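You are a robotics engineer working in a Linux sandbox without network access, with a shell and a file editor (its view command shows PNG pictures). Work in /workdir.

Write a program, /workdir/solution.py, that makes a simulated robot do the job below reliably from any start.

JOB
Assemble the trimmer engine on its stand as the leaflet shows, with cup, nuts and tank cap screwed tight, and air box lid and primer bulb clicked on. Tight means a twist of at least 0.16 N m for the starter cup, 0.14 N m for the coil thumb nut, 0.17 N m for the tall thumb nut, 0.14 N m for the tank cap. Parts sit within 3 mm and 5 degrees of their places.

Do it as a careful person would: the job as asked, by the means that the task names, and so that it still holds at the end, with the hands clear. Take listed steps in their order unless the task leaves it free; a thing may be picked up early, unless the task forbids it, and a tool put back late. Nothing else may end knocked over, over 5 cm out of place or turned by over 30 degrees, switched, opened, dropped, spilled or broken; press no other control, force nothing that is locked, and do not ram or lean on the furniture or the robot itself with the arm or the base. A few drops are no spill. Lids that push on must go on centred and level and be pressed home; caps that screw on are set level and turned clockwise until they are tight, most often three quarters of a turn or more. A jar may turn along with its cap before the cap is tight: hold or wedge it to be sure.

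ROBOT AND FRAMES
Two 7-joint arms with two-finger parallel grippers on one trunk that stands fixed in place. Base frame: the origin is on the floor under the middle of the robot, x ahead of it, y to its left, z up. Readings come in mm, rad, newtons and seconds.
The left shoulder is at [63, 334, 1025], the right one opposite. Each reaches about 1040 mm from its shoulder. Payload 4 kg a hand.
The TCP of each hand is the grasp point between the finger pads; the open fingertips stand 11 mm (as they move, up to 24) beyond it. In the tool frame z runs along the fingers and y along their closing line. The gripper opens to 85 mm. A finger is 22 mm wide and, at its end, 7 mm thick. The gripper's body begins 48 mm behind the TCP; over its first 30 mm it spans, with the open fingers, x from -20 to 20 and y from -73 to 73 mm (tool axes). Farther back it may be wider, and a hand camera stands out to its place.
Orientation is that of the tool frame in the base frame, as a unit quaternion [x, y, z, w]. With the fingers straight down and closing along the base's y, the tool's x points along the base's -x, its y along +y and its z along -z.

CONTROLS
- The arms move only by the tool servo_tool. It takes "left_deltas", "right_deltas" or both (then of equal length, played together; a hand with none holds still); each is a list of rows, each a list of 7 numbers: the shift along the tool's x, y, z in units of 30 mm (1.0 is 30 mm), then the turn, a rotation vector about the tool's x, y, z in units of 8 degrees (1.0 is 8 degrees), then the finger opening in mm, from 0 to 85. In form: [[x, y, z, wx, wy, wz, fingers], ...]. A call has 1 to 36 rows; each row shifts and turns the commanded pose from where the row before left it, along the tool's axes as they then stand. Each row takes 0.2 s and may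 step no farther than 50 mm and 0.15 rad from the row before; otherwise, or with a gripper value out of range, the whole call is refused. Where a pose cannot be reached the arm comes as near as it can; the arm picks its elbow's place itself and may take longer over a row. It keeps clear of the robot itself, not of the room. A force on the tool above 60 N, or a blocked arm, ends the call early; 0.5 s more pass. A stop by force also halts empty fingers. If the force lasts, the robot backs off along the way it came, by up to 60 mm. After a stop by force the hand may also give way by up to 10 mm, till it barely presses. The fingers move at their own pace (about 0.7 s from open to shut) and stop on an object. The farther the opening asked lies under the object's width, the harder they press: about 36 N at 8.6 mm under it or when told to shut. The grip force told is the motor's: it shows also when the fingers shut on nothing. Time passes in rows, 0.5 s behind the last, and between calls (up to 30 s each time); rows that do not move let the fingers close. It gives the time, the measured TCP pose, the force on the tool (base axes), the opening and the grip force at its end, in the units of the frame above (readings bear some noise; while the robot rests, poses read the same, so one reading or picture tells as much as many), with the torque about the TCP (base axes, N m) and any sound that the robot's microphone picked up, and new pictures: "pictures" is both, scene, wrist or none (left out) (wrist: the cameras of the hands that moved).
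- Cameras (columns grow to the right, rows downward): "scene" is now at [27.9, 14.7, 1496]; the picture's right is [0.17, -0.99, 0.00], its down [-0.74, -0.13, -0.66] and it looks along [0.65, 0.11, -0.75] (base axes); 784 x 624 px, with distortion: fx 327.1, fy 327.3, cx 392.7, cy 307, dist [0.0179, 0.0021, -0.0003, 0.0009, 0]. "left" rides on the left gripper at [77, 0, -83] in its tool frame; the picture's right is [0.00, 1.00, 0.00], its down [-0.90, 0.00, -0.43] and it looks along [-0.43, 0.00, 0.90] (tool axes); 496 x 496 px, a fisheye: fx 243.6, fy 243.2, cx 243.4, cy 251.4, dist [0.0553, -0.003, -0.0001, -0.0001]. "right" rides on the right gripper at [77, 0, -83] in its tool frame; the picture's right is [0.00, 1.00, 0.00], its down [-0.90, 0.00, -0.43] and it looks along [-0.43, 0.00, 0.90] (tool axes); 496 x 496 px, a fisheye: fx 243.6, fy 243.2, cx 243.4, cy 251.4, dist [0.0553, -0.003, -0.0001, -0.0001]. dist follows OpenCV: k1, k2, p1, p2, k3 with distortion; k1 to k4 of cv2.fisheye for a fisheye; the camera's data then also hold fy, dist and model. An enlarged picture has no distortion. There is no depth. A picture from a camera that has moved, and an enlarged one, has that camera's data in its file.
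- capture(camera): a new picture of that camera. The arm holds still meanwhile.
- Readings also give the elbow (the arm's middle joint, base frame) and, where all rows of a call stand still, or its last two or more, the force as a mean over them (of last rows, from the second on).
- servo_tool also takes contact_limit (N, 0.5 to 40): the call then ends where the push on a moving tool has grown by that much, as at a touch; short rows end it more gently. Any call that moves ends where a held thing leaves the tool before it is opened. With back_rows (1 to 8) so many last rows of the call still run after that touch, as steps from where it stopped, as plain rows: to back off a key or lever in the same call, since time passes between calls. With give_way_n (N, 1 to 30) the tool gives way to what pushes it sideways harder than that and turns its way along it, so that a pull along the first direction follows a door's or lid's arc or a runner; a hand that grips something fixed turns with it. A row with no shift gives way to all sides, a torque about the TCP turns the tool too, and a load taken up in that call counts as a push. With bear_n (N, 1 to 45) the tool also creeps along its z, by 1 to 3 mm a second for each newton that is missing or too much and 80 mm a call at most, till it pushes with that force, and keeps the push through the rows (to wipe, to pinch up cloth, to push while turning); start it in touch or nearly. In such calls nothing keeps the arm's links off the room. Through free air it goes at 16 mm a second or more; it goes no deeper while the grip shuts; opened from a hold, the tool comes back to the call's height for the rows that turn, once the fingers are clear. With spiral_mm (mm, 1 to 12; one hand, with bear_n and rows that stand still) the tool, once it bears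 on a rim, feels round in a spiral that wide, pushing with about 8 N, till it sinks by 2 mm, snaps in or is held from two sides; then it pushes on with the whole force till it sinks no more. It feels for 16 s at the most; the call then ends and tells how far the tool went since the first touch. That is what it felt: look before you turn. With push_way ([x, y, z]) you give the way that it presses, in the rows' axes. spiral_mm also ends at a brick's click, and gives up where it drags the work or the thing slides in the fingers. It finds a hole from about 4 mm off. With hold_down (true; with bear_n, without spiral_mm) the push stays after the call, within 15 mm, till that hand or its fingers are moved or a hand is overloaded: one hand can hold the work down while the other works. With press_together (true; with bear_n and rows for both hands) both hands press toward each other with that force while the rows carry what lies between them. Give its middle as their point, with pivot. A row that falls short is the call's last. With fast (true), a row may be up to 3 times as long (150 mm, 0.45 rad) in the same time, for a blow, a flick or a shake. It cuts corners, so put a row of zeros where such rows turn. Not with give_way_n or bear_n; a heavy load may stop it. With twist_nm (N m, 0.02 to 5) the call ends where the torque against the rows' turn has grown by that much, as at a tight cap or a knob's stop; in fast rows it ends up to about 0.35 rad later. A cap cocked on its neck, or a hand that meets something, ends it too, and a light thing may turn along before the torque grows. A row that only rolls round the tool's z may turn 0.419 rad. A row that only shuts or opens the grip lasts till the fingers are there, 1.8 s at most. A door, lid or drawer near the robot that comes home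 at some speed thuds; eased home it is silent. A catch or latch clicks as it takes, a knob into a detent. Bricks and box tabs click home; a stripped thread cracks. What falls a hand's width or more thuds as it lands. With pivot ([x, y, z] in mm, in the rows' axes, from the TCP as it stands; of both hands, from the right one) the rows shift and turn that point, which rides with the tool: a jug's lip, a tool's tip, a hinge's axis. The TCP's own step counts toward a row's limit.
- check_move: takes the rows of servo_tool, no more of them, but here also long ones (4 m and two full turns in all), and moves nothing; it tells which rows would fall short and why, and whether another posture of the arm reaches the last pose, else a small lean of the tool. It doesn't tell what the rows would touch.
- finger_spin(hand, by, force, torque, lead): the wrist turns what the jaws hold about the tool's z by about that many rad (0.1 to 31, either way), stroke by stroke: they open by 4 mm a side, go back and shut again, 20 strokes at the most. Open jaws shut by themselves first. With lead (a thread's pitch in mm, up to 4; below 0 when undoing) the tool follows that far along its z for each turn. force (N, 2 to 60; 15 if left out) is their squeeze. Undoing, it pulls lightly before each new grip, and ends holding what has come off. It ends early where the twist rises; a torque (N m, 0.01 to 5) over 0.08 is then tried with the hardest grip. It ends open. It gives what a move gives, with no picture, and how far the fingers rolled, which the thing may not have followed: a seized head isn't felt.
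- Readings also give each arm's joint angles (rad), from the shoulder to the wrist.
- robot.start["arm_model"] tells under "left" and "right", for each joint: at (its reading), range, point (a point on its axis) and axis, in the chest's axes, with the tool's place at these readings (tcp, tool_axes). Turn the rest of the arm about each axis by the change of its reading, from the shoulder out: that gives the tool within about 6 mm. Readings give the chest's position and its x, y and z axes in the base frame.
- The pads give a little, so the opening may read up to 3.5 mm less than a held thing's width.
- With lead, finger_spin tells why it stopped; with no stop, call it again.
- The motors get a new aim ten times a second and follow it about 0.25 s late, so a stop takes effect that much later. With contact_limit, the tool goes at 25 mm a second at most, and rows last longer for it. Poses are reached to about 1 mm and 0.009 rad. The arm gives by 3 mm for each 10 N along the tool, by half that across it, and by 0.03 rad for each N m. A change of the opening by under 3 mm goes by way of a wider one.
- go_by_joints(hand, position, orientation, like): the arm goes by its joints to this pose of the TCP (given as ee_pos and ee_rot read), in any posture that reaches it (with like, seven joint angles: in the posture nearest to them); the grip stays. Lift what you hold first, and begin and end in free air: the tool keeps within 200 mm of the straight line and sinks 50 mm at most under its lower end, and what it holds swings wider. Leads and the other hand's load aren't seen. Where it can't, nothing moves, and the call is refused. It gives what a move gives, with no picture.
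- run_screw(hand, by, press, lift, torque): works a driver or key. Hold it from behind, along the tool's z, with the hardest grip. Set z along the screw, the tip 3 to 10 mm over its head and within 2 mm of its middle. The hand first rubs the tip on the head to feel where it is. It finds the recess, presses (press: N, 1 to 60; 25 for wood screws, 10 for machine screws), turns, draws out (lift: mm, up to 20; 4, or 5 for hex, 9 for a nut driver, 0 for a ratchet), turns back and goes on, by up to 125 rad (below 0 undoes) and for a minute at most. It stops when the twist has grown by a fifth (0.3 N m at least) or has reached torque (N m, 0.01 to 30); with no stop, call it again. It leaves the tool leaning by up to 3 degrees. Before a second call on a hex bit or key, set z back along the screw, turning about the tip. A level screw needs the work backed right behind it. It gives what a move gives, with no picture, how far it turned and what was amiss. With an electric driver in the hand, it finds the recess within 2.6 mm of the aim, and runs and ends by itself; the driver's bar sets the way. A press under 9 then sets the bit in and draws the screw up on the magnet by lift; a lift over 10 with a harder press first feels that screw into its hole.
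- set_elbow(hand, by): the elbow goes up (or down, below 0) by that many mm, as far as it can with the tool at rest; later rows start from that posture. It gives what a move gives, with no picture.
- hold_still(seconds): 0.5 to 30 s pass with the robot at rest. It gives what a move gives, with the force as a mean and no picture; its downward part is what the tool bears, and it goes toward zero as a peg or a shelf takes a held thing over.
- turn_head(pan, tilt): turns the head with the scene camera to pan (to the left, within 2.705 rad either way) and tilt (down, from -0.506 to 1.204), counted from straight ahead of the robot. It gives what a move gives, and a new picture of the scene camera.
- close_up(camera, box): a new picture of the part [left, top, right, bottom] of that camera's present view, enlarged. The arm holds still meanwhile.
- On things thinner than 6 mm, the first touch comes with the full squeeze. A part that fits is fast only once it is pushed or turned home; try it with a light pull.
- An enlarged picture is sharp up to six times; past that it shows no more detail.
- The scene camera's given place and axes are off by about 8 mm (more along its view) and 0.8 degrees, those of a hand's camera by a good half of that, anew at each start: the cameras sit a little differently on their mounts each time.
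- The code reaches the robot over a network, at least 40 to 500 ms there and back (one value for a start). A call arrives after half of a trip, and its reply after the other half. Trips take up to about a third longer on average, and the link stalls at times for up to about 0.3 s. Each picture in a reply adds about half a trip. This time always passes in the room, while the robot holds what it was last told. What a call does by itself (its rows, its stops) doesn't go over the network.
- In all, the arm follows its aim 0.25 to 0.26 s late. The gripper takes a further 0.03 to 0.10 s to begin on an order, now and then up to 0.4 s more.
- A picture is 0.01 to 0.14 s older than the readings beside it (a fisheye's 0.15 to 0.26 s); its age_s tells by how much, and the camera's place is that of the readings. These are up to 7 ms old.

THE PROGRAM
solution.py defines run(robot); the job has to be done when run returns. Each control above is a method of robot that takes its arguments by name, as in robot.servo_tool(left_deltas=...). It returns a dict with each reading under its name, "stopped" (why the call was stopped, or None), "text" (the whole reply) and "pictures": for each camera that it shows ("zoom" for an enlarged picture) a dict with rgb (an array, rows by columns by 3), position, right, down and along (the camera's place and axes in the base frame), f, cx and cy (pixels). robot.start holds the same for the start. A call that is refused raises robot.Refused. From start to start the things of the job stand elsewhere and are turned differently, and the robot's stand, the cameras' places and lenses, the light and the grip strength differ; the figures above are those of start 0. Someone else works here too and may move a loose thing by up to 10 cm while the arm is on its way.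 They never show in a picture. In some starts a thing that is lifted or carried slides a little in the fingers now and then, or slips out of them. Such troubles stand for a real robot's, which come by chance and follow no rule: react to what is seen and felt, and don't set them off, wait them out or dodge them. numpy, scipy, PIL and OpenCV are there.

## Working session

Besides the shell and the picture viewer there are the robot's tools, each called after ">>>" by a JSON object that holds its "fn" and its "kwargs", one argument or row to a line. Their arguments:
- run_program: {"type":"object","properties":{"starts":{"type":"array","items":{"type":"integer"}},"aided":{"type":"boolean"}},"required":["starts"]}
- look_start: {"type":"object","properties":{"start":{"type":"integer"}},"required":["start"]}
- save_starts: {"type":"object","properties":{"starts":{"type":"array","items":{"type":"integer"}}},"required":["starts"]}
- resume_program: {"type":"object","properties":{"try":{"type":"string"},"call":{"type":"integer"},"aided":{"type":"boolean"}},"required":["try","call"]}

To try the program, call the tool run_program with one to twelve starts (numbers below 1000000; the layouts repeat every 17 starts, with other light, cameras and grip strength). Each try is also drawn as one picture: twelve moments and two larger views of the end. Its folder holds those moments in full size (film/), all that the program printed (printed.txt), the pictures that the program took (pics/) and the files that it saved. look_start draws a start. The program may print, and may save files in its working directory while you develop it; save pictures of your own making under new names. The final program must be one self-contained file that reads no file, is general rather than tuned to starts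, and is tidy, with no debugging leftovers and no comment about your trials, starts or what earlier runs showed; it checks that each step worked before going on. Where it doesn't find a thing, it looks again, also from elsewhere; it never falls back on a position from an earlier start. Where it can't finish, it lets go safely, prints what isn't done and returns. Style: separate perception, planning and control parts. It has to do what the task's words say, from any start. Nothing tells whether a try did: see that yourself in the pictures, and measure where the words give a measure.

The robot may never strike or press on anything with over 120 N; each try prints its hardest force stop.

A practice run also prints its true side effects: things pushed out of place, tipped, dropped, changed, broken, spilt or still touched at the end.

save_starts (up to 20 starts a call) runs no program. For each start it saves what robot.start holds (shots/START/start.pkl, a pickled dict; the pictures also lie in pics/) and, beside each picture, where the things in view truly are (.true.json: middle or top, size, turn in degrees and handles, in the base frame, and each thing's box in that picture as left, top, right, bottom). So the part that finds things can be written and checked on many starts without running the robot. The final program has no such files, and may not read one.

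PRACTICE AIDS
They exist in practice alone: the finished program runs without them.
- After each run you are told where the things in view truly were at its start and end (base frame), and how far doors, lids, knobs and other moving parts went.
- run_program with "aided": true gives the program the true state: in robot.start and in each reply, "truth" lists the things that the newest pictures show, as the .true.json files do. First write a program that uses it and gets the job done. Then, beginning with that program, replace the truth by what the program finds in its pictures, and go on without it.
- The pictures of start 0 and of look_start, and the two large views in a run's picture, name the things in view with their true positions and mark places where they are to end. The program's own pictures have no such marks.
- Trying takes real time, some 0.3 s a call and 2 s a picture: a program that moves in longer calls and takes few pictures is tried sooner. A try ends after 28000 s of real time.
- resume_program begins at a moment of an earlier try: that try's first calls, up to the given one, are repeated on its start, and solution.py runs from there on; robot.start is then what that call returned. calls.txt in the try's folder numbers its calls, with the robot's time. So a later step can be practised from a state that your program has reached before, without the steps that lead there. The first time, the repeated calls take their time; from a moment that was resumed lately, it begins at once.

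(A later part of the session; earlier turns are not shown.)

```bash
cd /workdir/dev; cat src/b_models.py; cat src/c_view.py
```

```text
# ======================================================================
# What the leaflet and the kit say: shapes, grips and the order of assembly
# ======================================================================

def pair(make):
    return [make(1), make(-1)]


# The stand's frame: origin on the bench under the crankshaft, x toward the cylinder, z up.
PLATE = Slab(235, 320, 1.5, 0, 7.5, at=(47.5, 5), edges='t')
DECK = 54.0
STAND = Shape(
    PLATE,
    *[rod(6.8, 0, 8.2, at=(47.5 + a * 107.2, 5 + b * 149.9), edges='t') for a in (1, -1) for b in (1, -1)],
    rod(76, 7, 55, edges=''),
    rod(112.7, DECK, 60, soft=(0, 0.5), edges='t'),
    Slab(97.3, 94.6, 14, DECK, 60, at=(48.65, 0), soft=(0, 0.5), edges='t'),
    Slab(20, 148, 10, DECK, 60, edges=''),
    rod(37.9, 59, 60.6, edges='t'),
    *[rod(7.6, 59, 60.9, at=(a * 21.2, b * 30.8), edges='t') for a in (1, -1) for b in (1, -1)],
    rod(19.2, 59, 62.7, edges='t'),
    rod(12, 59, 91.1, soft=(0, 1), edges='s'),
    rod(8, 90, 104.2, soft=(0, 1.2), edges=''),
    *pair(lambda s: rod(5, 59, 92.3, at=(62, s * 26), soft=(0, 1), edges='s')),
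    *pair(lambda s: rod(12, 59, 108.7, at=(0, s * 64), soft=(0, 0.8), edges='s')),
    *pair(lambda s: rod(6, 108, 130.5, at=(0, s * 64), soft=(0, 1), edges='')),
    Slab(44, 60, 2, 7, 62, at=(120.5, 0), edges=''),
    Slab(60, 14, 5, 26, 42, at=(145, 0), edges=''),
    Slab(58, 46, 6, 7, 50, at=(66, 62), edges=''),
    Slab(35.3, 33.2, 3, 25, 50.6, at=(65.4, -70.5), soft=(2, 2), edges='t'),
    Slab(60.8, 48.8, 5, 7, 54.2, at=(66, -116), soft=(0, 0.5), edges='t'),
    Slab(55.1, 43.3, 3, 46.2, 54.3, at=(66, -116), hole=True, edges=''),
    Slab(60, 28, 1, 7, 12, at=(10, -116), edges=''),
    Slab(40, 5, 2, 24, 33, at=(30, -77), pose=turn('z', 15), edges=''),
    Slab(30, 5, 2, 24, 33, at=(6, -95), pose=turn('z', 70), edges=''),
    rod(23.4, 7, 46.3, at=(-4, -116), soft=(0, 0.6), edges='ts'),
    rod(7.7, 46, 53.3, at=(-4, -116), soft=(0, 1.5), edges='ts'),
    Slab(135.5, 26.4, 2, 7, 20, at=(20, 121.7), soft=(0, 0.8), edges='t'),
    Slab(24, 80, 2, 7, 18, at=(0, 75), edges=''),
    *pair(lambda s: rod(6, 19, 35.8, at=(20 + s * 54, 121.7), soft=(0, 1.2), edges='s')),
    spacing=4)

LEAFLET = Shape(Slab(302, 421, 0.5, -2, 0, pose=turn('y', -59.5) @ shift(151), edges='t'),
                Slab(150, 421, 0.5, 0, 3, at=(75, 0), edges=''), spacing=10)

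# Colours against that of the bench, as logarithms: lightness, red over green, green over blue.
METAL, WHITE, GREY, SLATE, BLACK = (0.05, -0.03, 0), (0.45, -0.02, 0), (-0.5, -0.02, -0.03), (-0.85, -0.05, -0.14), (-1.35, -0.03, -0.06)
BEIGE, CREAM, GOLD, BRASS = (-0.1, 0.02, 0.04), (0, 0.03, 0.19), (-0.42, 0.1, 0.6), (-0.32, 0.19, 0.79)
YELLOW, ORANGE, BLUE, TEAL = (-0.35, 0.2, 1.65), (-0.28, 0.36, 0.75), (-0.41, -0.62, -0.56), (-0.37, -0.72, -0.13)


@dataclass(frozen=True)
class Grip:
    """Where the pads take a part: the width there, the height of the fingertips' lowest corner
    and of the top of the gripped face, the hand's heading on the part (None: any), the point
    between the pads, how far that lies off their middle toward the camera's side, and the cost
    of using this grip rather than the best. A grip without heights serves only on a part that has fallen over."""
    width: float
    low: float = 0.0
    high: float = 0.0
    heading: float = None
    at: tuple = (0.0, 0.0)
    aside: float = 0.0
    cost: float = 0.0


@dataclass(frozen=True, eq=False)
class Kind:
    """A sort of part. Its frame is at its foot, turned as on the stand.

    `period` is the turn after which it looks the same again (0: round); a `reversible` part is the same upside down.
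    """
    name: str
    shape: Shape
    colour: tuple
    period: float
    grips: tuple
    reversible: bool = False

    @cached_property
    def rests(self):
        """The likeliest poses in which the part may lie on a floor at z = 0, its middle over the origin."""
        sides, turns = [-UP], np.array([turn('z', yaw)[:3, :3] for yaw in range(0, 360, self.period or 5)])
        for side in self.shape.resting_sides():
            new = np.max(turns @ side @ np.transpose(sides)) < math.cos(math.radians(13))
            if new and not (self.reversible and side[2] > 0.9):
                sides.append(side)
        poses = [on_floor(self.shape, turn('y', math.degrees(math.acos(np.clip(-z, -1, 1))))
                          @ turn('z', -math.degrees(math.atan2(y, x))), (0, 0, 0)) for x, y, z in sides]
        return sorted(poses, key=lambda pose: apply(pose, self.shape.centre_of_mass)[2])[:6]

    @cached_property
    def attitudes(self):
        """Turns that cover all the ways in which the part may lie or lean."""
        return [turn('z', yaw) @ turn('y', tilt) @ turn('z', roll)
                for tilt in range(0, 91 if self.reversible else 181, 15) for yaw in range(0, 360, 15)
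                for roll in np.linspace(0, self.period, max(1, round(self.period * math.sin(math.radians(tilt)) / 18)), False)]

    def headings(self, rest):
        """Turns about the vertical that cover all looks of the part in a resting pose."""
        period = self.period if abs(rest[2, 2]) > 0.99 else 360
        return np.arange(0, period or 1, np.clip(300 / self.shape.size, 7.5, 15))


def thumb_nut(stem, shoulder, head, height, hole):
    return Shape(rod(stem, 0, shoulder + 1, edges='bs'), rod(head, shoulder, height, soft=(0.5, 0.5)),
                 bore(hole, 0, height), spacing=1.5)


FLYWHEEL = Kind('flywheel', Shape(
    rod(87.6, 0, 11.3, soft=(0.5, 0.5)), rod(78, 1, 17, edges=''),
    rod(33.9, 1, 28.6, soft=(0, 0.5), edges='ts'), bore(13.2, 0, 28.6, edges='t')), METAL, 0, (Grip(34, 19, 28),))
CUP = Kind('starter cup', Shape(
    rod(35, 0, 16.3, soft=(0.5, 0.5)), bore(28.9, 5.7, 16.3, edges='t'), bore(9.9, 0, 5.6), spacing=1.5),
    GOLD, 0, (Grip(35, 3, 16),))
SPACER = Kind('coil spacer', Shape(
    rod(14, 0, 10, soft=(0.3, 0.3)), bore(5.7, 0, 10), spacing=1.2),
    WHITE, 0, (Grip(14, 1.5, 10, aside=-2), Grip(14, 1.5, 10, aside=5, cost=6)), reversible=True)
COIL = Kind('ignition coil', Shape(
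    Slab(17.9, 69.4, 4, 0, 8.6, soft=(0.3, 0.3)),
    Slab(33, 21.6, 3, 0, 19.3, at=(5.1, 0), soft=(2, 2)), mark(29, 17.6, 1, 19.3, at=(5.1, 0)),
    *pair(lambda s: Slab(20, 8.4, 0.1, 0, 8.6, at=(-9, s * 16.5))),
    *pair(lambda s: bore(6.5, 0, 8.6, at=(0, s * 26))), spacing=2),
    SLATE, 360, (Grip(21.6, 10, 18, 0, (3, 0)), Grip(69.4, 1.5, 8.6, 0, aside=-3, cost=40)))
COIL_NUT = Kind('coil thumb nut', thumb_nut(12.6, 12.8, 19.3, 22, 6.3), BRASS, 0,
                (Grip(19.6, 12, 22, aside=-2), Grip(12.6, cost=20)))
BULB = Kind('primer bulb', Shape(
    rod(20.9, 0, 9, soft=(0.5, 0.5)), rod(19.8, 1, 20.1, soft=(0, 9.85), edges='ts'), spacing=1.5),
    TEAL, 0, (Grip(21, 1.5, 9),))
FILTER = Kind('air filter', Shape(
    Slab(54, 42, 3, 0, 17.9, soft=(0.6, 0.6)), mark(47.2, 35.2, 0.3, 17.9)),
    ORANGE, 180, (Grip(42, 9.5, 18, 0), Grip(54, 9.5, 18, 90, cost=6)), reversible=True)
LID = Kind('air box lid', Shape(
    Slab(67.6, 55.5, 9, 0, 20.2, soft=(0.5, 2.5)), *[mark(2.8, 33.8, 1, 20.2, at=(7 * k, 0)) for k in range(-3, 4)],
    Slab(62.4, 50.4, 6.4, 0, 5, hole=True, edges='b'), Slab(56.5, 44.5, 3.5, 4.9, 17.5, hole=True, edges='tb')),
    GREY, 180, (Grip(55.5, 6, 18, 0), Grip(67.6, 6, 18, 90, cost=6)))
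MOUNT = Kind('tank mount', Shape(
    rod(20.9, 0, 7.5, soft=(0.5, 0.5)), rod(11.9, 1, 19.2, soft=(0, 1.5), edges='ts'), bore(6.8, 0, 19.2),
    spacing=1.5), BLACK, 0, (Grip(12, 8.5, 18), Grip(21, 1.5, 7.5, aside=-4, cost=40)))
TANK = Kind('fuel tank', Shape(
    Slab(81.3, 55.3, 10, 0, 51.1, soft=(3, 5.4)), rod(30.5, 50, 66, soft=(0, 0.8), edges='s'),
    bore(24.8, 46, 66, edges='t'), Slab(129.7, 22, 11, 0, 5.3, soft=(0.3, 0.3)),
    *pair(lambda s: bore(13.1, 0, 5.3, at=(s * 54, 0)))),
    CREAM, 180, (Grip(55.3, 22, 46, 0), Grip(31, 53, 66, cost=6), Grip(81.3, heading=90, cost=80)))
CAP = Kind('tank cap', Shape(rod(40.6, 0, 18.5, soft=(0.5, 2)), bore(33.5, 0, 15, edges='b'), spacing=1.5),
           YELLOW, 0, (Grip(41, 4, 17),))
COVER = Kind('fan cover', Shape(
    rod(105.7, 0, 52.9, soft=(0.3, 1.5)), Slab(93.7, 87.7, 12, 0, 52.9, at=(46.85, 0), soft=(0.3, 1.5)),
    rod(54.2, 52, 62.4, soft=(0, 0.8), edges='ts'), bore(44.1, 0, 62.4, edges='t'),
    Slab(17.9, 145.6, 8.95, 48.4, 52.9, soft=(0.3, 1)), *pair(lambda s: bore(7.2, 48.4, 52.9, at=(0, s * 64))),
    *[mark(3, 55.6, 1.4, 52.9, at=(59.8 + 8 * k, 0)) for k in range(4)],
    bore(100, 0, 48, edges='b'), Slab(88, 82, 9, 0, 48, at=(46.85, 0), hole=True, edges='b'), spacing=3.5),
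    BLUE, 360, (Grip(54, 54, 62), *pair(lambda s: Grip(2.9, heading=0, at=(55, s * 42.4), cost=80))))
STARTER = Kind('pull starter', Shape(
    rod(83.6, 0, 18.4, soft=(0.5, 4)), rod(49, 5, 31.7, soft=(0, 2), edges='s'), mark(45, 45, 22.5, 31.7),
    Slab(18.8, 146.6, 9.4, 0, 6, soft=(0.3, 0.3)), *pair(lambda s: bore(7.2, 0, 6, at=(0, s * 64))),
    bore(56, 0, 10, edges=''), rod(13.2, -24.2, 24.2, at=(-61.9, 0, 11.6), pose=turn('x', 90), soft=(0.6, 0.6)),
    rod(10.2, -58, -40, at=(0, 0, 11.6), pose=turn('y', 90), edges='s'), spacing=3),
    BEIGE, 360, (Grip(49, 20.5, 30), Grip(48.4, heading=0, at=(-61.9, 0), cost=80)))
TALL_NUT = Kind('tall thumb nut', thumb_nut(13.4, 16.2, 23.6, 24.8, 6.5), BLACK, 0,
                (Grip(23.6, 9, 25, aside=-2), Grip(23.6, 13, 25, aside=-3, cost=6), Grip(13.4, cost=20)))


@dataclass(frozen=True)
class Thread:
    """The pitch of a thread and the twist (N m) at which it is tight."""
    pitch: float
    tight: float


@dataclass(frozen=True, eq=False)
class Step:
    """A part and its seat on the stand. It meets its pin `entry` above the seat, and slides down
    to `rest` above it; from there it is screwed on its `thread`, or pressed until it `clicks`."""
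    kind: Kind
    seat: tuple
    entry: float
    rest: float = 0.0
    thread: Thread = None
    clicks: bool = False


STEPS = (
    Step(FLYWHEEL, (0, 0, 62.9), 41.5),
    Step(CUP, (0, 0, 92), 13, 4.2, Thread(1.25, 0.16)),
    *pair(lambda s: Step(SPACER, (62, s * 26, 60), 32.3)),
    Step(COIL, (62, 0, 70), 22.3),
    *pair(lambda s: Step(COIL_NUT, (62, s * 26, 78.2), 14, 4.8, Thread(0.8, 0.14))),
    Step(BULB, (-4, -116, 46), 7, 1, clicks=True),
    Step(FILTER, (66, -116, 46.2), 8),
    Step(LID, (66, -116, 49.2), 15, 1, clicks=True),
    *pair(lambda s: Step(MOUNT, (20 + s * 54, 121.7, 20), 15.8)),
    Step(TANK, (20, 121.7, 27.5), 11.7),
    Step(CAP, (20, 121.7, 79.3), 14.2, 6.7, Thread(3, 0.14)),
    Step(COVER, (0, 0, 60), 48),
    Step(STARTER, (0, 0, 113), 17.5),
    *pair(lambda s: Step(TALL_NUT, (0, s * 64, 119), 11.5, 6, Thread(1.0, 0.17))),
)


# The hand, in the tool's frame.
CAMERA_MOUNT = shift(77, 0, -83) @ turn('y', -25.5) @ turn('z', 90)
WIDEST = 85.0
PAD_HALF_WIDTH = 11.0
FINGER_OUTLINE = ((0, 0), (11, 0), (11, 12), (11, 24), (14, 36))  # half width, distance from the tip


def fingertip(gap):
    """How far the fingertips stand beyond the TCP: they swing forward as they close."""
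    return math.sqrt(57.5 ** 2 - (gap / 2 - 5.6) ** 2) - 33.1


@lru_cache(maxsize=None)
def fingers_shape(gap):
    tip, half = fingertip(gap), gap / 2
    knuckle = 58 + gap / 5.5
    return Shape(
        *pair(lambda s: Slab(22, 7, 0.5, tip - 38, tip, at=(0, s * (half + 3.5)), edges='')),
        *pair(lambda s: Slab(20, 13, 0.5, tip - 40, tip - 16, at=(0, s * (half + 6.5)), edges='')),
        *pair(lambda s: Slab(28, 24, 2, tip - 56, tip - 36, at=(0, s * (half + 12)), edges='')),
        *pair(lambda s: Slab(38, 36, 2, tip - 70, tip - 50, at=(0, s * (half + 16)), edges='')),
        Slab(40, 2 * knuckle, 3, -80, min(tip - 62, -48), edges=''))


HAND_BODY = Shape(
    Slab(76, 130, 20, -150, -78, edges=''), rod(100, -330, -150, edges=''),
    Slab(50, 50, 5, -125, -72, at=(80, 0), edges=''), Slab(50, 100, 10, -200, -140, at=(60, 0), edges=''))


# ======================================================================
# Perception: shapes are found in pictures by their colours and fitted by their edges
# ======================================================================

class View:
    """A picture without distortion and the pose of its camera (x right, y down, z along)."""

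    def __init__(self, picture, pose, screens=()):
        self.rgb, self.pose, self.screens = picture['rgb'], pose, list(screens)
        self.focal, self.centre = picture['f'], np.array([picture['cx'], picture['cy']])
        self.size = np.array(self.rgb.shape[1::-1])
        self.tone = cv2.GaussianBlur(np.sqrt(self.rgb.astype(np.float32) + 4) * 16, (0, 0), 0.9)
        self.smaller = {}

    @property
    def eye(self):
        return self.pose[:3, 3]

    @cached_property
    def logs(self):
        return np.log(cv2.GaussianBlur(self.rgb.astype(np.float32), (0, 0), 0.8) + 12)

    def project(self, points, pose=None):
        local = apply(inverse(self.pose if pose is None else pose), points)
        return self.centre + self.focal * local[..., :2] / np.maximum(local[..., 2:], 1e-3)

    def rays(self, pixels):
        pixels = np.asarray(pixels, float)
        local = np.concatenate([(pixels - self.centre) / self.focal, np.ones_like(pixels[..., :1])], axis=-1)
        return local @ self.pose[:3, :3].T

    def on_level(self, pixels, z):
        """Where the rays of pixels meet a level plane."""
        rays = self.rays(pixels)
        return self.eye + rays * (z - self.eye[2]) / rays[..., 2:]

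    def scale(self, point):
        """Pixels for each mm at a point."""
        return self.focal / apply(inverse(self.pose), point)[2]

    def shows(self, pixels, border=3):
        return np.all((pixels > border) & (pixels < self.size - 1 - border), axis=-1)

    def normals(self, points, tangents):
        along = unit(self.project(points + 0.1 * tangents) - self.project(points))
        return np.c_[-along[:, 1], along[:, 0]]

    def edges_near(self, pixels, normals, reach, least=2.2):
        """For each pixel, the offset along its normal to the likeliest edge, and that edge's strength."""
        steps = np.arange(-math.ceil(reach) - 2, math.ceil(reach) + 2.1, 0.5)
        along = np.c_[normals[:, 1], -normals[:, 0]]
        profile = 0
        for aside in (-1.5, 0, 1.5):
            spots = ((pixels + aside * along)[:, None] + steps[:, None] * normals[:, None]).astype(np.float32)
            profile += cv2.remap(self.tone, spots[..., 0], spots[..., 1], cv2.INTER_CUBIC,
                                 borderMode=cv2.BORDER_REPLICATE) / 3
        slope = np.linalg.norm(profile[:, 2:] - profile[:, :-2], axis=-1) / math.sqrt(3)
        before, here, after, steps = slope[:, :-2], slope[:, 1:-1], slope[:, 2:], steps[2:-2]
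        merit = np.where((here >= before) & (here > after) & (here > least),
                         np.sqrt(here) * np.exp(-0.5 * (steps / (0.7 * reach)) ** 2), 0)
        best = np.arange(len(pixels)), merit.argmax(axis=1)
        bend = np.minimum(before[best] - 2 * here[best] + after[best], -1e-6)
        offset = steps[best[1]] + 0.25 * np.clip((before[best] - after[best]) / bend, -1, 1)
        return offset, np.where(merit[best] > 0, here[best], 0)

    def reduced(self, factor):
        factor = min(1.0, 2 ** (round(4 * math.log2(factor)) / 4))
        if factor not in self.smaller:
            rgb = cv2.resize(self.rgb, None, fx=factor, fy=factor, interpolation=cv2.INTER_AREA)
            cx, cy = (self.centre + 0.5) * factor - 0.5
            self.smaller[factor] = View({'rgb': rgb, 'f': self.focal * factor, 'cx': cx, 'cy': cy}, None, self.screens)
        self.smaller[factor].pose = self.pose
        return self.smaller[factor]

    @cached_property
    def edge_maps(self):
        """For eight directions, how surely an edge runs across that direction near each pixel."""
        dx, dy = (cv2.Sobel(self.tone, cv2.CV_32F, *order, scale=1 / 8) for order in ((1, 0), (0, 1)))
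        slopes = [np.linalg.norm(dx * math.cos(k * math.pi / 8) + dy * math.sin(k * math.pi / 8), axis=2)
                  for k in range(8)]
        clean = [np.maximum(slopes[k] - 1.2 * slopes[k - 4] - 1.0, 0) for k in range(8)]
        return np.array([slope / (slope + 6) for slope in clean], np.float32)

    def silhouette(self, things, grow=0, floor=0.0):
        """The pixels that shapes at their poses cover, with all that lies under `floor` raised to it."""
        mask = np.zeros(self.rgb.shape[:2], np.uint8)
        for shape, pose in things:
            for hull in shape.hulls:
                corners = self.project(np.maximum(apply(pose, hull), (-np.inf, -np.inf, floor)))
                cv2.fillConvexPoly(mask, cv2.convexHull(np.clip(corners, -5000, 5000).round().astype(np.int32)), 1)
        return cv2.dilate(mask, np.ones((2 * grow + 1, 2 * grow + 1))) > 0

    def unscreened(self, points, screens):
        """Which points no other thing hides."""
        seen = np.ones(len(points), bool)
        for shape, pose in screens:
            back = inverse(pose)
            seen[seen] = ~shape.hides(apply(back, points[seen]), apply(back, self.eye), margin=0.4)
        return seen

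    def edges_of(self, shape, pose, screens=(), inside=True):
        """A shape's edge points and tangents, in its own frame, that this picture should show."""
        eye = apply(inverse(pose), self.eye)
        points, tangents, seen = shape.contour(eye)
        placed = apply(pose, points)
        if inside:
            seen &= self.shows(self.project(placed))
        seen[seen] = ~shape.hides(points[seen], eye)
        seen[seen] = self.unscreened(placed[seen], [*self.screens, *screens])
        return points[seen], tangents[seen]


def fit_edges(views, shape, model, spreads, reaches, screens=()):
    """Adjusts numbers until a shape's edges lie on those of the pictures.

    `model(numbers, view)` gives the camera's and the shape's pose; `spreads` says how far each
    number may be from zero, and `reaches` how far (mm) edges are looked for, round by round.
    """
    spreads = np.asarray(spreads, float)
    numbers, free = np.zeros(len(spreads)), np.flatnonzero(spreads)
    given = [view.pose for view in views]
    for reach in reaches:
        rows, misses, weights, widths = [], [], [], []
        for view, camera in zip(views, given):
            view.pose, pose = model(numbers, camera)
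            points, tangents = view.edges_of(shape, pose, screens)
            if len(points) < 6:
                continue
            scale = view.scale(apply(pose, points.mean(axis=0)))
            pixels = view.project(apply(pose, points))
            normals = view.normals(apply(pose, points), tangents @ pose[:3, :3].T)
            width = max(2.0, reach * scale)
            offsets, strengths = view.edges_near(pixels, normals, width)
            moved = (model(numbers + 1e-3 * np.eye(len(numbers))[k], camera) for k in free)
            rows.append(np.stack([((view.project(apply(p, points), c) - pixels) * normals).sum(axis=1) / 1e-3
                                  for c, p in moved], axis=1))
            misses.append(offsets)
            weights.append(np.sqrt(np.minimum(strengths / 10, 1)) / max(1.0, 0.35 * scale))
            widths.append(np.full(len(points), 0.3 * width))
        if not rows:
            break
        rows, misses, weights, widths = np.vstack(rows), *map(np.concatenate, (misses, weights, widths))
        step = np.zeros(len(free))
        for _ in range(8):
            trust = weights / np.sqrt(1 + ((rows @ step - misses) / widths) ** 2)
            step = np.linalg.lstsq(np.vstack([rows * trust[:, None], np.diag(1 / spreads[free])]),
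                                   np.r_[misses * trust, -numbers[free] / spreads[free]], rcond=None)[0]
        numbers[free] += step
    for view, camera in zip(views, given):
        view.pose = camera
    return numbers


def fit_pose(views, shape, guess, spreads, reaches=(2.5, 1.5, 0.8, 0.5, 0.5), about=None, screens=()):
    """Fits a shape's pose; `spreads` are its six freedoms along and about the axes of `about`."""
    about = guess if about is None else about
    rest = inverse(about) @ guess
    numbers = fit_edges(views, shape, lambda six, camera: (camera, about @ twist(six) @ rest),
                        spreads, reaches, screens)
    return about @ twist(numbers) @ rest


def edge_agreement(view, shape, pose, screens=(), slack=0.45):
    """For each visible edge point of a shape, how well the picture has it in the right place (0 to 1)."""
    points, tangents = view.edges_of(shape, pose, screens)
    if len(points) == 0:
        return np.zeros(0)
    points, tangents = apply(pose, points), tangents @ pose[:3, :3].T
    slack = max(1.0, slack * view.scale(points.mean(axis=0)))
    offsets, strengths = view.edges_near(view.project(points), view.normals(points, tangents), 1.5 * slack)
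    return (np.abs(offsets) < slack) * np.minimum(strengths / 4, 1)


def edge_support(view, shape, pose, screens=(), slack=0.45):
    """The share of a shape's visible edges that the picture has in the right place."""
    agreement = edge_agreement(view, shape, pose, screens, slack)
    return float(agreement.mean()) if len(agreement) >= 12 else 0.0


def match_edges(view, shape, guesses, radius, keep=1):
    """Slides each guessed pose level by up to `radius`; gives the poses whose edges match best."""
    middle = apply(guesses[0], shape.middle)
    small = view.reduced((0.3 + 18 / shape.size) / view.scale(middle))
    span = int(radius * small.scale(middle)) + 1
    border = span + int(2 * shape.size * small.scale(middle))
    maps = np.pad(small.edge_maps, ((0, 0), (border, border), (border, border)), constant_values=0.1)
    results = []
    for guess in guesses:
        points, tangents = small.edges_of(shape, guess, inside=False)
        points, tangents = apply(guess, points), tangents @ guess[:3, :3].T
        normals = small.normals(points, tangents)
        bins = np.round(np.arctan2(normals[:, 1], normals[:, 0]) * 8 / math.pi).astype(int) % 8
        corners = np.round(small.project(points)).astype(int) + border - span
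        usable = np.all((corners >= 0) & (corners + 2 * span < maps.shape[:0:-1]), axis=1)
        if usable.sum() < 12:
            continue
        total = sum(maps[k, v:v + 2 * span + 1, u:u + 2 * span + 1]
                    for k, (u, v) in zip(bins[usable], corners[usable])) / usable.sum()
        _, best, _, place = cv2.minMaxLoc(total)
        centre = points.mean(axis=0)
        moved = small.on_level(small.project(centre) + place - span, centre[2])
        results.append((best, frame(moved - centre) @ guess))
    return [pose for _, pose in sorted(results, key=lambda result: -result[0])[:keep]]
```

```bash
cd /workdir/dev; cat src/d_finding.py
```

```text
@lru_cache(maxsize=None)
def sketch(shape, way):
    """Some of the edge points and tangents that a shape shows from a direction, and the share of its edges that shows."""
    eye = shape.middle + 260 * unit(np.array(way, float))
    points, tangents, seen = shape.contour(eye)
    seen[seen] = ~shape.hides(points[seen], eye)
    step = 1 + seen.sum() // 150
    return points[seen][::step], tangents[seen][::step], seen.sum() / len(seen)


class Matcher:
    """Matches a shape's edges in several views at once, so reduced that its radius spans `detail` pixels.
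    A pose is slid by up to `span` pixels any way."""

    def __init__(self, views, shape, spot, detail, span):
        self.shape, self.layers, scale = shape, [], detail / shape.size
        grid = np.indices((2 * span + 1,) * 3).reshape(3, -1).T - span
        self.slides = grid[np.linalg.norm(grid, axis=1) <= span] / scale
        for view in views:
            small = view.reduced(scale / view.scale(spot))
            offsets = np.round(small.project(spot + self.slides) - small.project(spot)).astype(int)
            reach = np.abs(offsets).max()
            maps = [cv2.GaussianBlur(cv2.dilate(layer, np.ones((3, 3))), (0, 0), 0.8) for layer in small.edge_maps]
            maps = np.pad(maps, ((0, 0), *[(2 * reach + 1,) * 2] * 2), constant_values=0.2)
            windows = np.lib.stride_tricks.sliding_window_view(maps, (2 * reach + 1,) * 2, axis=(1, 2))
            self.layers.append((small, windows, reach, offsets + reach))

    def match(self, pose):
        """The merit of the best slide of a pose, and the pose after it."""
        merit = 0
        for view, windows, reach, cells in self.layers:
            way = unit(apply(inverse(pose), view.eye) - self.shape.middle)
            points, tangents, share = sketch(self.shape, tuple(np.round(6 * way).astype(int)))
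            points = apply(pose, points)
            normals = view.normals(points, tangents @ pose[:3, :3].T)
            bins = np.round(np.arctan2(normals[:, 1], normals[:, 0]) * 8 / math.pi).astype(int) % 8
            u, v = np.clip(np.round(view.project(points)).astype(int) + reach + 1, 0, view.size + 2 * reach + 1).T
            merit += (windows[bins, v, u].mean(axis=0)[cells[:, 1], cells[:, 0]] - 0.25) * math.sqrt(share)
        return merit.max(), frame(self.slides[merit.argmax()]) @ pose


def match_any_attitude(views, kind, spot):
    """The poses round a spot, however the part leans there, whose edges match the views best."""
    shape = kind.shape
    poses = [frame(spot) @ attitude @ shift(*-shape.middle) for attitude in kind.attitudes]
    axes = np.array([axis for axis in product((-1, 0, 1), repeat=3) if sum(map(abs, axis)) != 2])
    for detail, span, wobble, keep in ((16, 18, 0, 80), (22, 4, 7, 40), (32, 4, 4, 16), (44, 4, 2, 5)):
        matcher = Matcher(views, shape, spot, min(detail, 2.2 * shape.size), span)
        turns = [frame(shape.middle) @ twist(np.r_[0, 0, 0, wobble * axis]) @ shift(*-shape.middle)
                 for axis in unit(axes)] if wobble else [np.eye(4)]
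        matches = [max((matcher.match(pose @ turned) for turned in turns), key=first) for pose in poses]
        poses = [pose for _, pose in sorted(matches, key=first, reverse=True)[:keep]]
    return poses


def find_stand(view):
    """The stand's pose from a picture that shows its whole red plate, or None."""
    red, green, blue = cv2.split(view.rgb.astype(np.float32) + 8)
    mask = ((red > 1.6 * green) & (blue > 0.8 * green)).astype(np.uint8)
    count, labels, stats, _ = cv2.connectedComponentsWithStats(mask)
    if count < 2:
        return None
    rows, columns = np.nonzero(labels == 1 + stats[1:, cv2.CC_STAT_AREA].argmax())
    drop = 500.0
    spots = (view.on_level(np.c_[columns, rows], view.eye[2] - drop) - view.eye)[:, :2]
    middle, sides, angle = cv2.minAreaRect(spots.astype(np.float32))
    scale = 2 * (PLATE.core + PLATE.corner).sum() / max(sum(sides), 1)
    plate = flat(*(view.eye + scale * np.r_[middle, -drop]), angle + 90 * (sides[0] > sides[1]))
    poses = [fit_pose([view], STAND, plate @ turn('z', half) @ inverse(PLATE.pose @ shift(z=PLATE.top)),
                      (10, 10, 20, 0, 0, 3), (8, 5, 3, 2, 1.5, 1)) for half in (0, 180)]
    best = max(poses, key=lambda pose: edge_support(view, STAND, pose))
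    return best if edge_support(view, STAND, best) > 0.5 else None


def calibrate_hand(views, guess):
    """The error of a hand camera's mount and the stand's pose that agree best with the pictures."""
    guess = match_edges(views[0], STAND, [shift(z=z) @ guess for z in range(-36, 37, 9)], 45)[0]

    def model(numbers, camera):
        return camera @ twist(numbers[:6]), guess @ flat(*numbers[6:])

    numbers = fit_edges(views, STAND, model, (5, 5, 7, 0.5, 0.5, 0.5, 10, 10, 20, 2), (8, 5, 3, 2, 1.2, 0.8, 0.5, 0.5))
    return model(numbers, np.eye(4))


def calibrate_head(view, seen, stand):
    """The error of the scene camera's pose, from where it sees the stand and where that is."""
    rough = inverse(view.pose) @ stand @ inverse(seen) @ view.pose
    numbers = fit_edges([view], STAND, lambda six, camera: (camera @ rough @ twist(six), stand),
                        (8, 8, 12, 0.8, 0.8, 0.8), (3, 2, 1.2, 1, 1))
    return rough @ twist(numbers)


def find_leaflet(view, stand):
    """The pose of the board that carries the leaflet, or None."""
    poses = []
    for y in (-150, 0, 150):
        guesses = [stand @ flat(240, y, 0, yaw) for yaw in range(-24, 25, 3)]
        poses += [fit_pose([view], LEAFLET, pose, (20, 20, 0, 0, 0, 5), (15, 10, 6, 3, 2))
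                  for pose in match_edges(view, LEAFLET, guesses, 130, keep=2)]
    best = max(poses, key=lambda pose: edge_support(view, LEAFLET, pose, slack=2.5), default=None)
    return best if best is not None and edge_support(view, LEAFLET, best, slack=2.5) > 0.5 else None


def likeness(shades, colour):
    spread = 0.08 + 0.2 * math.hypot(*colour[1:])
    return np.exp(-0.5 * (((shades - np.float32(colour)) / np.float32((0.3, spread, spread))) ** 2).sum(axis=-1))


def exposure(views, shape, pose, known):
    """A factor that discounts a fit where the known things would hide most of the shape."""
    shown, whole = (sum(len(view.edges_of(shape, pose, screens)[0]) for view in views) for screens in (known, ()))
    return min(1.0, 0.55 + 0.65 * shown / max(whole, 1))


class Search:
    """Looks for parts on the bench in one view."""

    def __init__(self, view, level, fixtures):
        self.view, self.level = view, level
        bench = view.logs[~view.silhouette([*fixtures, *view.screens])]
        red, green, blue = cv2.split(view.logs - np.median(bench[::7], axis=0) if len(bench) else view.logs)
        self.shades = np.dstack([(red + green + blue) / 3, red - green, green - blue])
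        self.scale = view.scale(view.on_level(view.size / 2, level))

    def peaks(self, merit, kind, count, least):
        """Merits and places of the best patches of a part's size."""
        reach = kind.shape.size * self.scale
        for _ in range(2):
            merit = cv2.blur(merit, (2 * int(0.55 * reach) + 1,) * 2)
        for _ in range(count):
            _, best, _, pixel = cv2.minMaxLoc(merit)
            if best < least:
                break
            cv2.circle(merit, pixel, int(1.3 * reach), 0, -1)
            yield best, self.view.on_level(pixel, self.level + 0.6 * kind.shape.height)

    def near_edges(self, within, mask=1):
        """For each pixel, how surely an edge of the masked picture lies within some mm of it."""
        edges = mask * np.clip(2.5 * self.view.edge_maps.max(axis=0) - 0.5, 0, 1)
        return cv2.dilate(edges, np.ones((2 * int(within * self.scale) + 1,) * 2))

    def spots(self, kind, count, known):
        """Merits and places of spots that have edges and a part's colour over about its size."""
        free = ~self.view.silhouette([*known, *self.view.screens], grow=2, floor=self.level + 0.6 * kind.shape.height)
        return self.peaks(likeness(self.shades, kind.colour) * self.near_edges(3, free) * free, kind, count, 0.06)

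    def quality(self, kind, pose, known):
        """How well the edges and the colour at a pose agree with a part, from 0 to 1."""
        view, shape = self.view, kind.shape
        inside = view.silhouette([(shape, pose)])
        if inside.sum() < 20:
            return 0.0
        shown = view.shows(view.project(apply(pose, shape.skin))).mean() * exposure([view], shape, pose, known)
        colour = np.percentile(likeness(self.shades[inside], kind.colour), 75)
        return shown * edge_support(view, shape, pose, known) * min(1.0, 2 * colour)

    def examine(self, kind, spot, known):
        """The quality and pose of the best fit of a part near a spot."""
        guesses = [flat(*spot[:2], self.level, yaw) @ shift(*-kind.shape.middle[:2])
                   for yaw in np.arange(0, kind.period or 1, 7.5)]
        poses = [fit_pose([self.view], kind.shape, guess, (4, 4, 0, 0, 0, 6 * bool(kind.period)),
                          (4, 2.5, 1.5, 1, 1), screens=known)
                 for guess in match_edges(self.view, kind.shape, guesses, 4 + 0.5 * kind.shape.size, keep=3)]
        return max(((self.quality(kind, pose, known), pose) for pose in poses), key=first, default=(0.0, None))


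@dataclass
class Memory:
    """A view, and the things that were known to stand on the bench when it was taken."""
    view: View
    things: list


class Change(Search):
    """What is new in a view against a remembered one from about the same place; known things count little."""

    def __init__(self, memory, view, level, things):
        super().__init__(view, level, things)
        source = memory.view.project(view.on_level(np.indices(view.size).T, level + 25)).astype(np.float32)
        old = cv2.remap(memory.view.logs, source, None, cv2.INTER_LINEAR, borderMode=cv2.BORDER_REPLICATE)
        new = view.logs - np.median((view.logs - old)[::5, ::5], axis=(0, 1))
        near = np.ones((2 * int(self.scale) + 1,) * 2)
        beyond = np.maximum(new - cv2.dilate(old, near), cv2.erode(old, near) - new).max(axis=2)
        arrived = [thing for thing in things if not any(thing[1] is other[1] for other in memory.things)]
        weight = (1 - 0.75 * view.silhouette(arrived, grow=4)) * ~view.silhouette(view.screens, grow=8)
        self.news = np.float32(np.clip((beyond - 0.05) / 0.1, 0, 1) * memory.view.shows(source) * weight)

    def spots(self, kind, count, known=()):
        """Merits and places of spots that are new and have edges, the more so with a part's colour."""
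        merit = self.news * self.near_edges(2 + 0.15 * kind.shape.size) * (0.3 + 0.7 * likeness(self.shades, kind.colour))
        return self.peaks(merit, kind, count, 0.03)

    def share(self, shape, pose):
        """How much of a shape's place in the picture is new."""
        inside = self.view.silhouette([(shape, pose)])
        return float(self.news[inside].mean()) if inside.sum() > 20 else 0.0


def overlap(one, other):
    """Whether two shapes at their poses run into each other."""
    apart = np.linalg.norm(apply(one[1], one[0].middle) - apply(other[1], other[0].middle))
    if apart > one[0].size + other[0].size:
        return False
    return apart < min(one[0].size, other[0].size) or any(
        a.distance(apply(inverse(at) @ pose, b.skin * 0.8 + b.middle * 0.2)).min() < -1.0
        for (a, at), (b, pose) in ((one, other), (other, one)))


def best_first(fits):
    """The sure fits as they come, then the fair ones by their quality."""
    fair = []
    for fit in fits:
        if fit[0] > 0.85:
            yield fit
        elif fit[0] > 0.55:
            fair.append(fit)
    yield from sorted(fair, key=first, reverse=True)


def find_parts(views, kinds, level, known):
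    """Poses on the bench for a list of kinds, with None for those that no view shows."""
    searches = [Search(view, level, known) for view in views]
    known, poses = list(known), [None] * len(kinds)
    for kind in sorted(dict.fromkeys(kinds), key=lambda kind: -kind.shape.size):
        wanted = [k for k, other in enumerate(kinds) if other is kind]
        spots = [(*spot, search) for search in searches for spot in search.spots(kind, len(wanted) + 4, known)]
        for _, pose in best_first(search.examine(kind, spot, known)
                                  for _, spot, search in sorted(spots, key=first, reverse=True)):
            if not any(overlap((kind.shape, pose), thing) for thing in known):
                poses[wanted.pop(0)] = pose
                known.append((kind.shape, pose))
            if not wanted:
                break
    return poses


def intrusion(shape, pose, known, level):
    """The share of a shape that would lie within the bench or the known things."""
    body = apply(pose, shape.body[::1 + len(shape.body) // 600])
    inside = body[:, 2] < level - 1.5
    for other, at in known:
        if other.distance(apply(inverse(at) @ pose, [shape.middle]))[0] < shape.size:
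            inside |= other.distance(apply(inverse(at), body)) < -1.5
    return inside.mean()


def fit_lying(views, kind, spot, relief, known, guesses=()):
    """The support and pose of the best fit near a spot, of a part that may lie on any side or lean on something.

    Of the fits, the one that explains the most edges is taken; `guesses` are further poses to try.
    """
    shape, fits = kind.shape, [(-math.inf, 0.0, None)]

    def fit(pose, spreads, doubt):
        pose = fit_pose(views, shape, pose, spreads, (4, 2.5, 1.5, 0.8, 0.6), frame(apply(pose, shape.middle)), known)
        agreement = np.concatenate([edge_agreement(view, shape, pose, known, 0.6) for view in views])
        pose = relief.settled(shape, pose)
        agreement = agreement * max(0.0, 1 - 3 * intrusion(shape, pose, known, relief.level))
        if len(agreement) >= 12 * len(views):
            fits.append(((agreement - doubt).sum(), agreement.mean(), pose))

    for rest, floor in product(kind.rests, relief.floors(spot, shape.size)):
        turned = [flat(*spot[:2], floor, yaw) @ rest for yaw in kind.headings(rest)]
        for pose in match_edges(views[0], shape, turned, 10 + 0.6 * shape.size, keep=2):
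            fit(pose, (3, 3, 0, 0, 0, 8), 0.5)
    for pose in guesses:
        fit(pose, (1, 1, 3, 2, 2, 8), 0.52)
    if len(views) > 1 and max(fits, key=first)[1] < 0.93:
        for pose in match_any_attitude(views, kind, spot):
            fit(pose, (3, 3, 4, 8, 8, 8), 0.56)
    return max(fits, key=first)[1:]


def new_spots(changes, kind, relief):
    """Points where something like a part has turned up, be it behind or on top of other things; the likeliest first."""
    over = 0.4 * kind.shape.height
    found = [(merit * share, relief.meet(change.view.eye, spot + beyond * UP, over + raised))
             for change in changes for merit, spot in change.spots(kind, 3)
             for beyond, raised, share in ((0, 0, 1), (9, 0, 0.5), (0, kind.shape.size, 0.4))]
    return [spot for _, spot in sorted(found, key=first, reverse=True)]


def likely_spots(views, kind, relief, known, fixtures):
    """Points where the views may show a part, however it lies and whatever it lies on; the likeliest first."""
    found = []
    for view in views:
        search = Search(view, relief.level, known)
        for masks in (known, [thing for thing in known if thing[0] not in fixtures]):
            for _, spot in search.spots(kind, 3, masks):
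                spot = relief.meet(view.eye, spot, 0.4 * kind.shape.height)
                _, pose = fit_lying([view], kind, spot, relief, known)
                if pose is not None:
                    found.append((search.quality(kind, pose, known), apply(pose, kind.shape.middle)))
    return [spot for quality, spot in sorted(found, key=first, reverse=True) if quality > 0.4]


def distinct(spots, apart):
    """Those of the spots that lie apart from all before them."""
    seen = []
    for spot in spots:
        if all(np.linalg.norm(spot - other) > apart for other in seen):
            seen.append(spot)
            yield spot


def still_there(views, kind, pose, others):
    """Whether any of the views shows a part within a few mm of a pose."""
    middle = apply(pose, kind.shape.middle)
    fits = ((view, fit_pose([view], kind.shape, pose, (2, 2, 0, 0, 0, 2), (2.5, 1.5, 1), frame(middle), others))
            for view in views if view.shows(view.project(middle)))
    return any(edge_support(view, kind.shape, fit, others) > 0.5 for view, fit in fits)


def height_on_pin(kind, pose, seat):
    """How far over its seat a part is, if it is centred, level and rightly turned there; else infinity."""
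    offset = inverse(seat) @ pose
    turned = abs(wrap(heading(offset), kind.period)) if kind.period else 0.0
    return offset[2, 3] if math.hypot(*offset[:2, 3]) < 2.8 and lean(offset) < 5 and turned < 5 else math.inf
```

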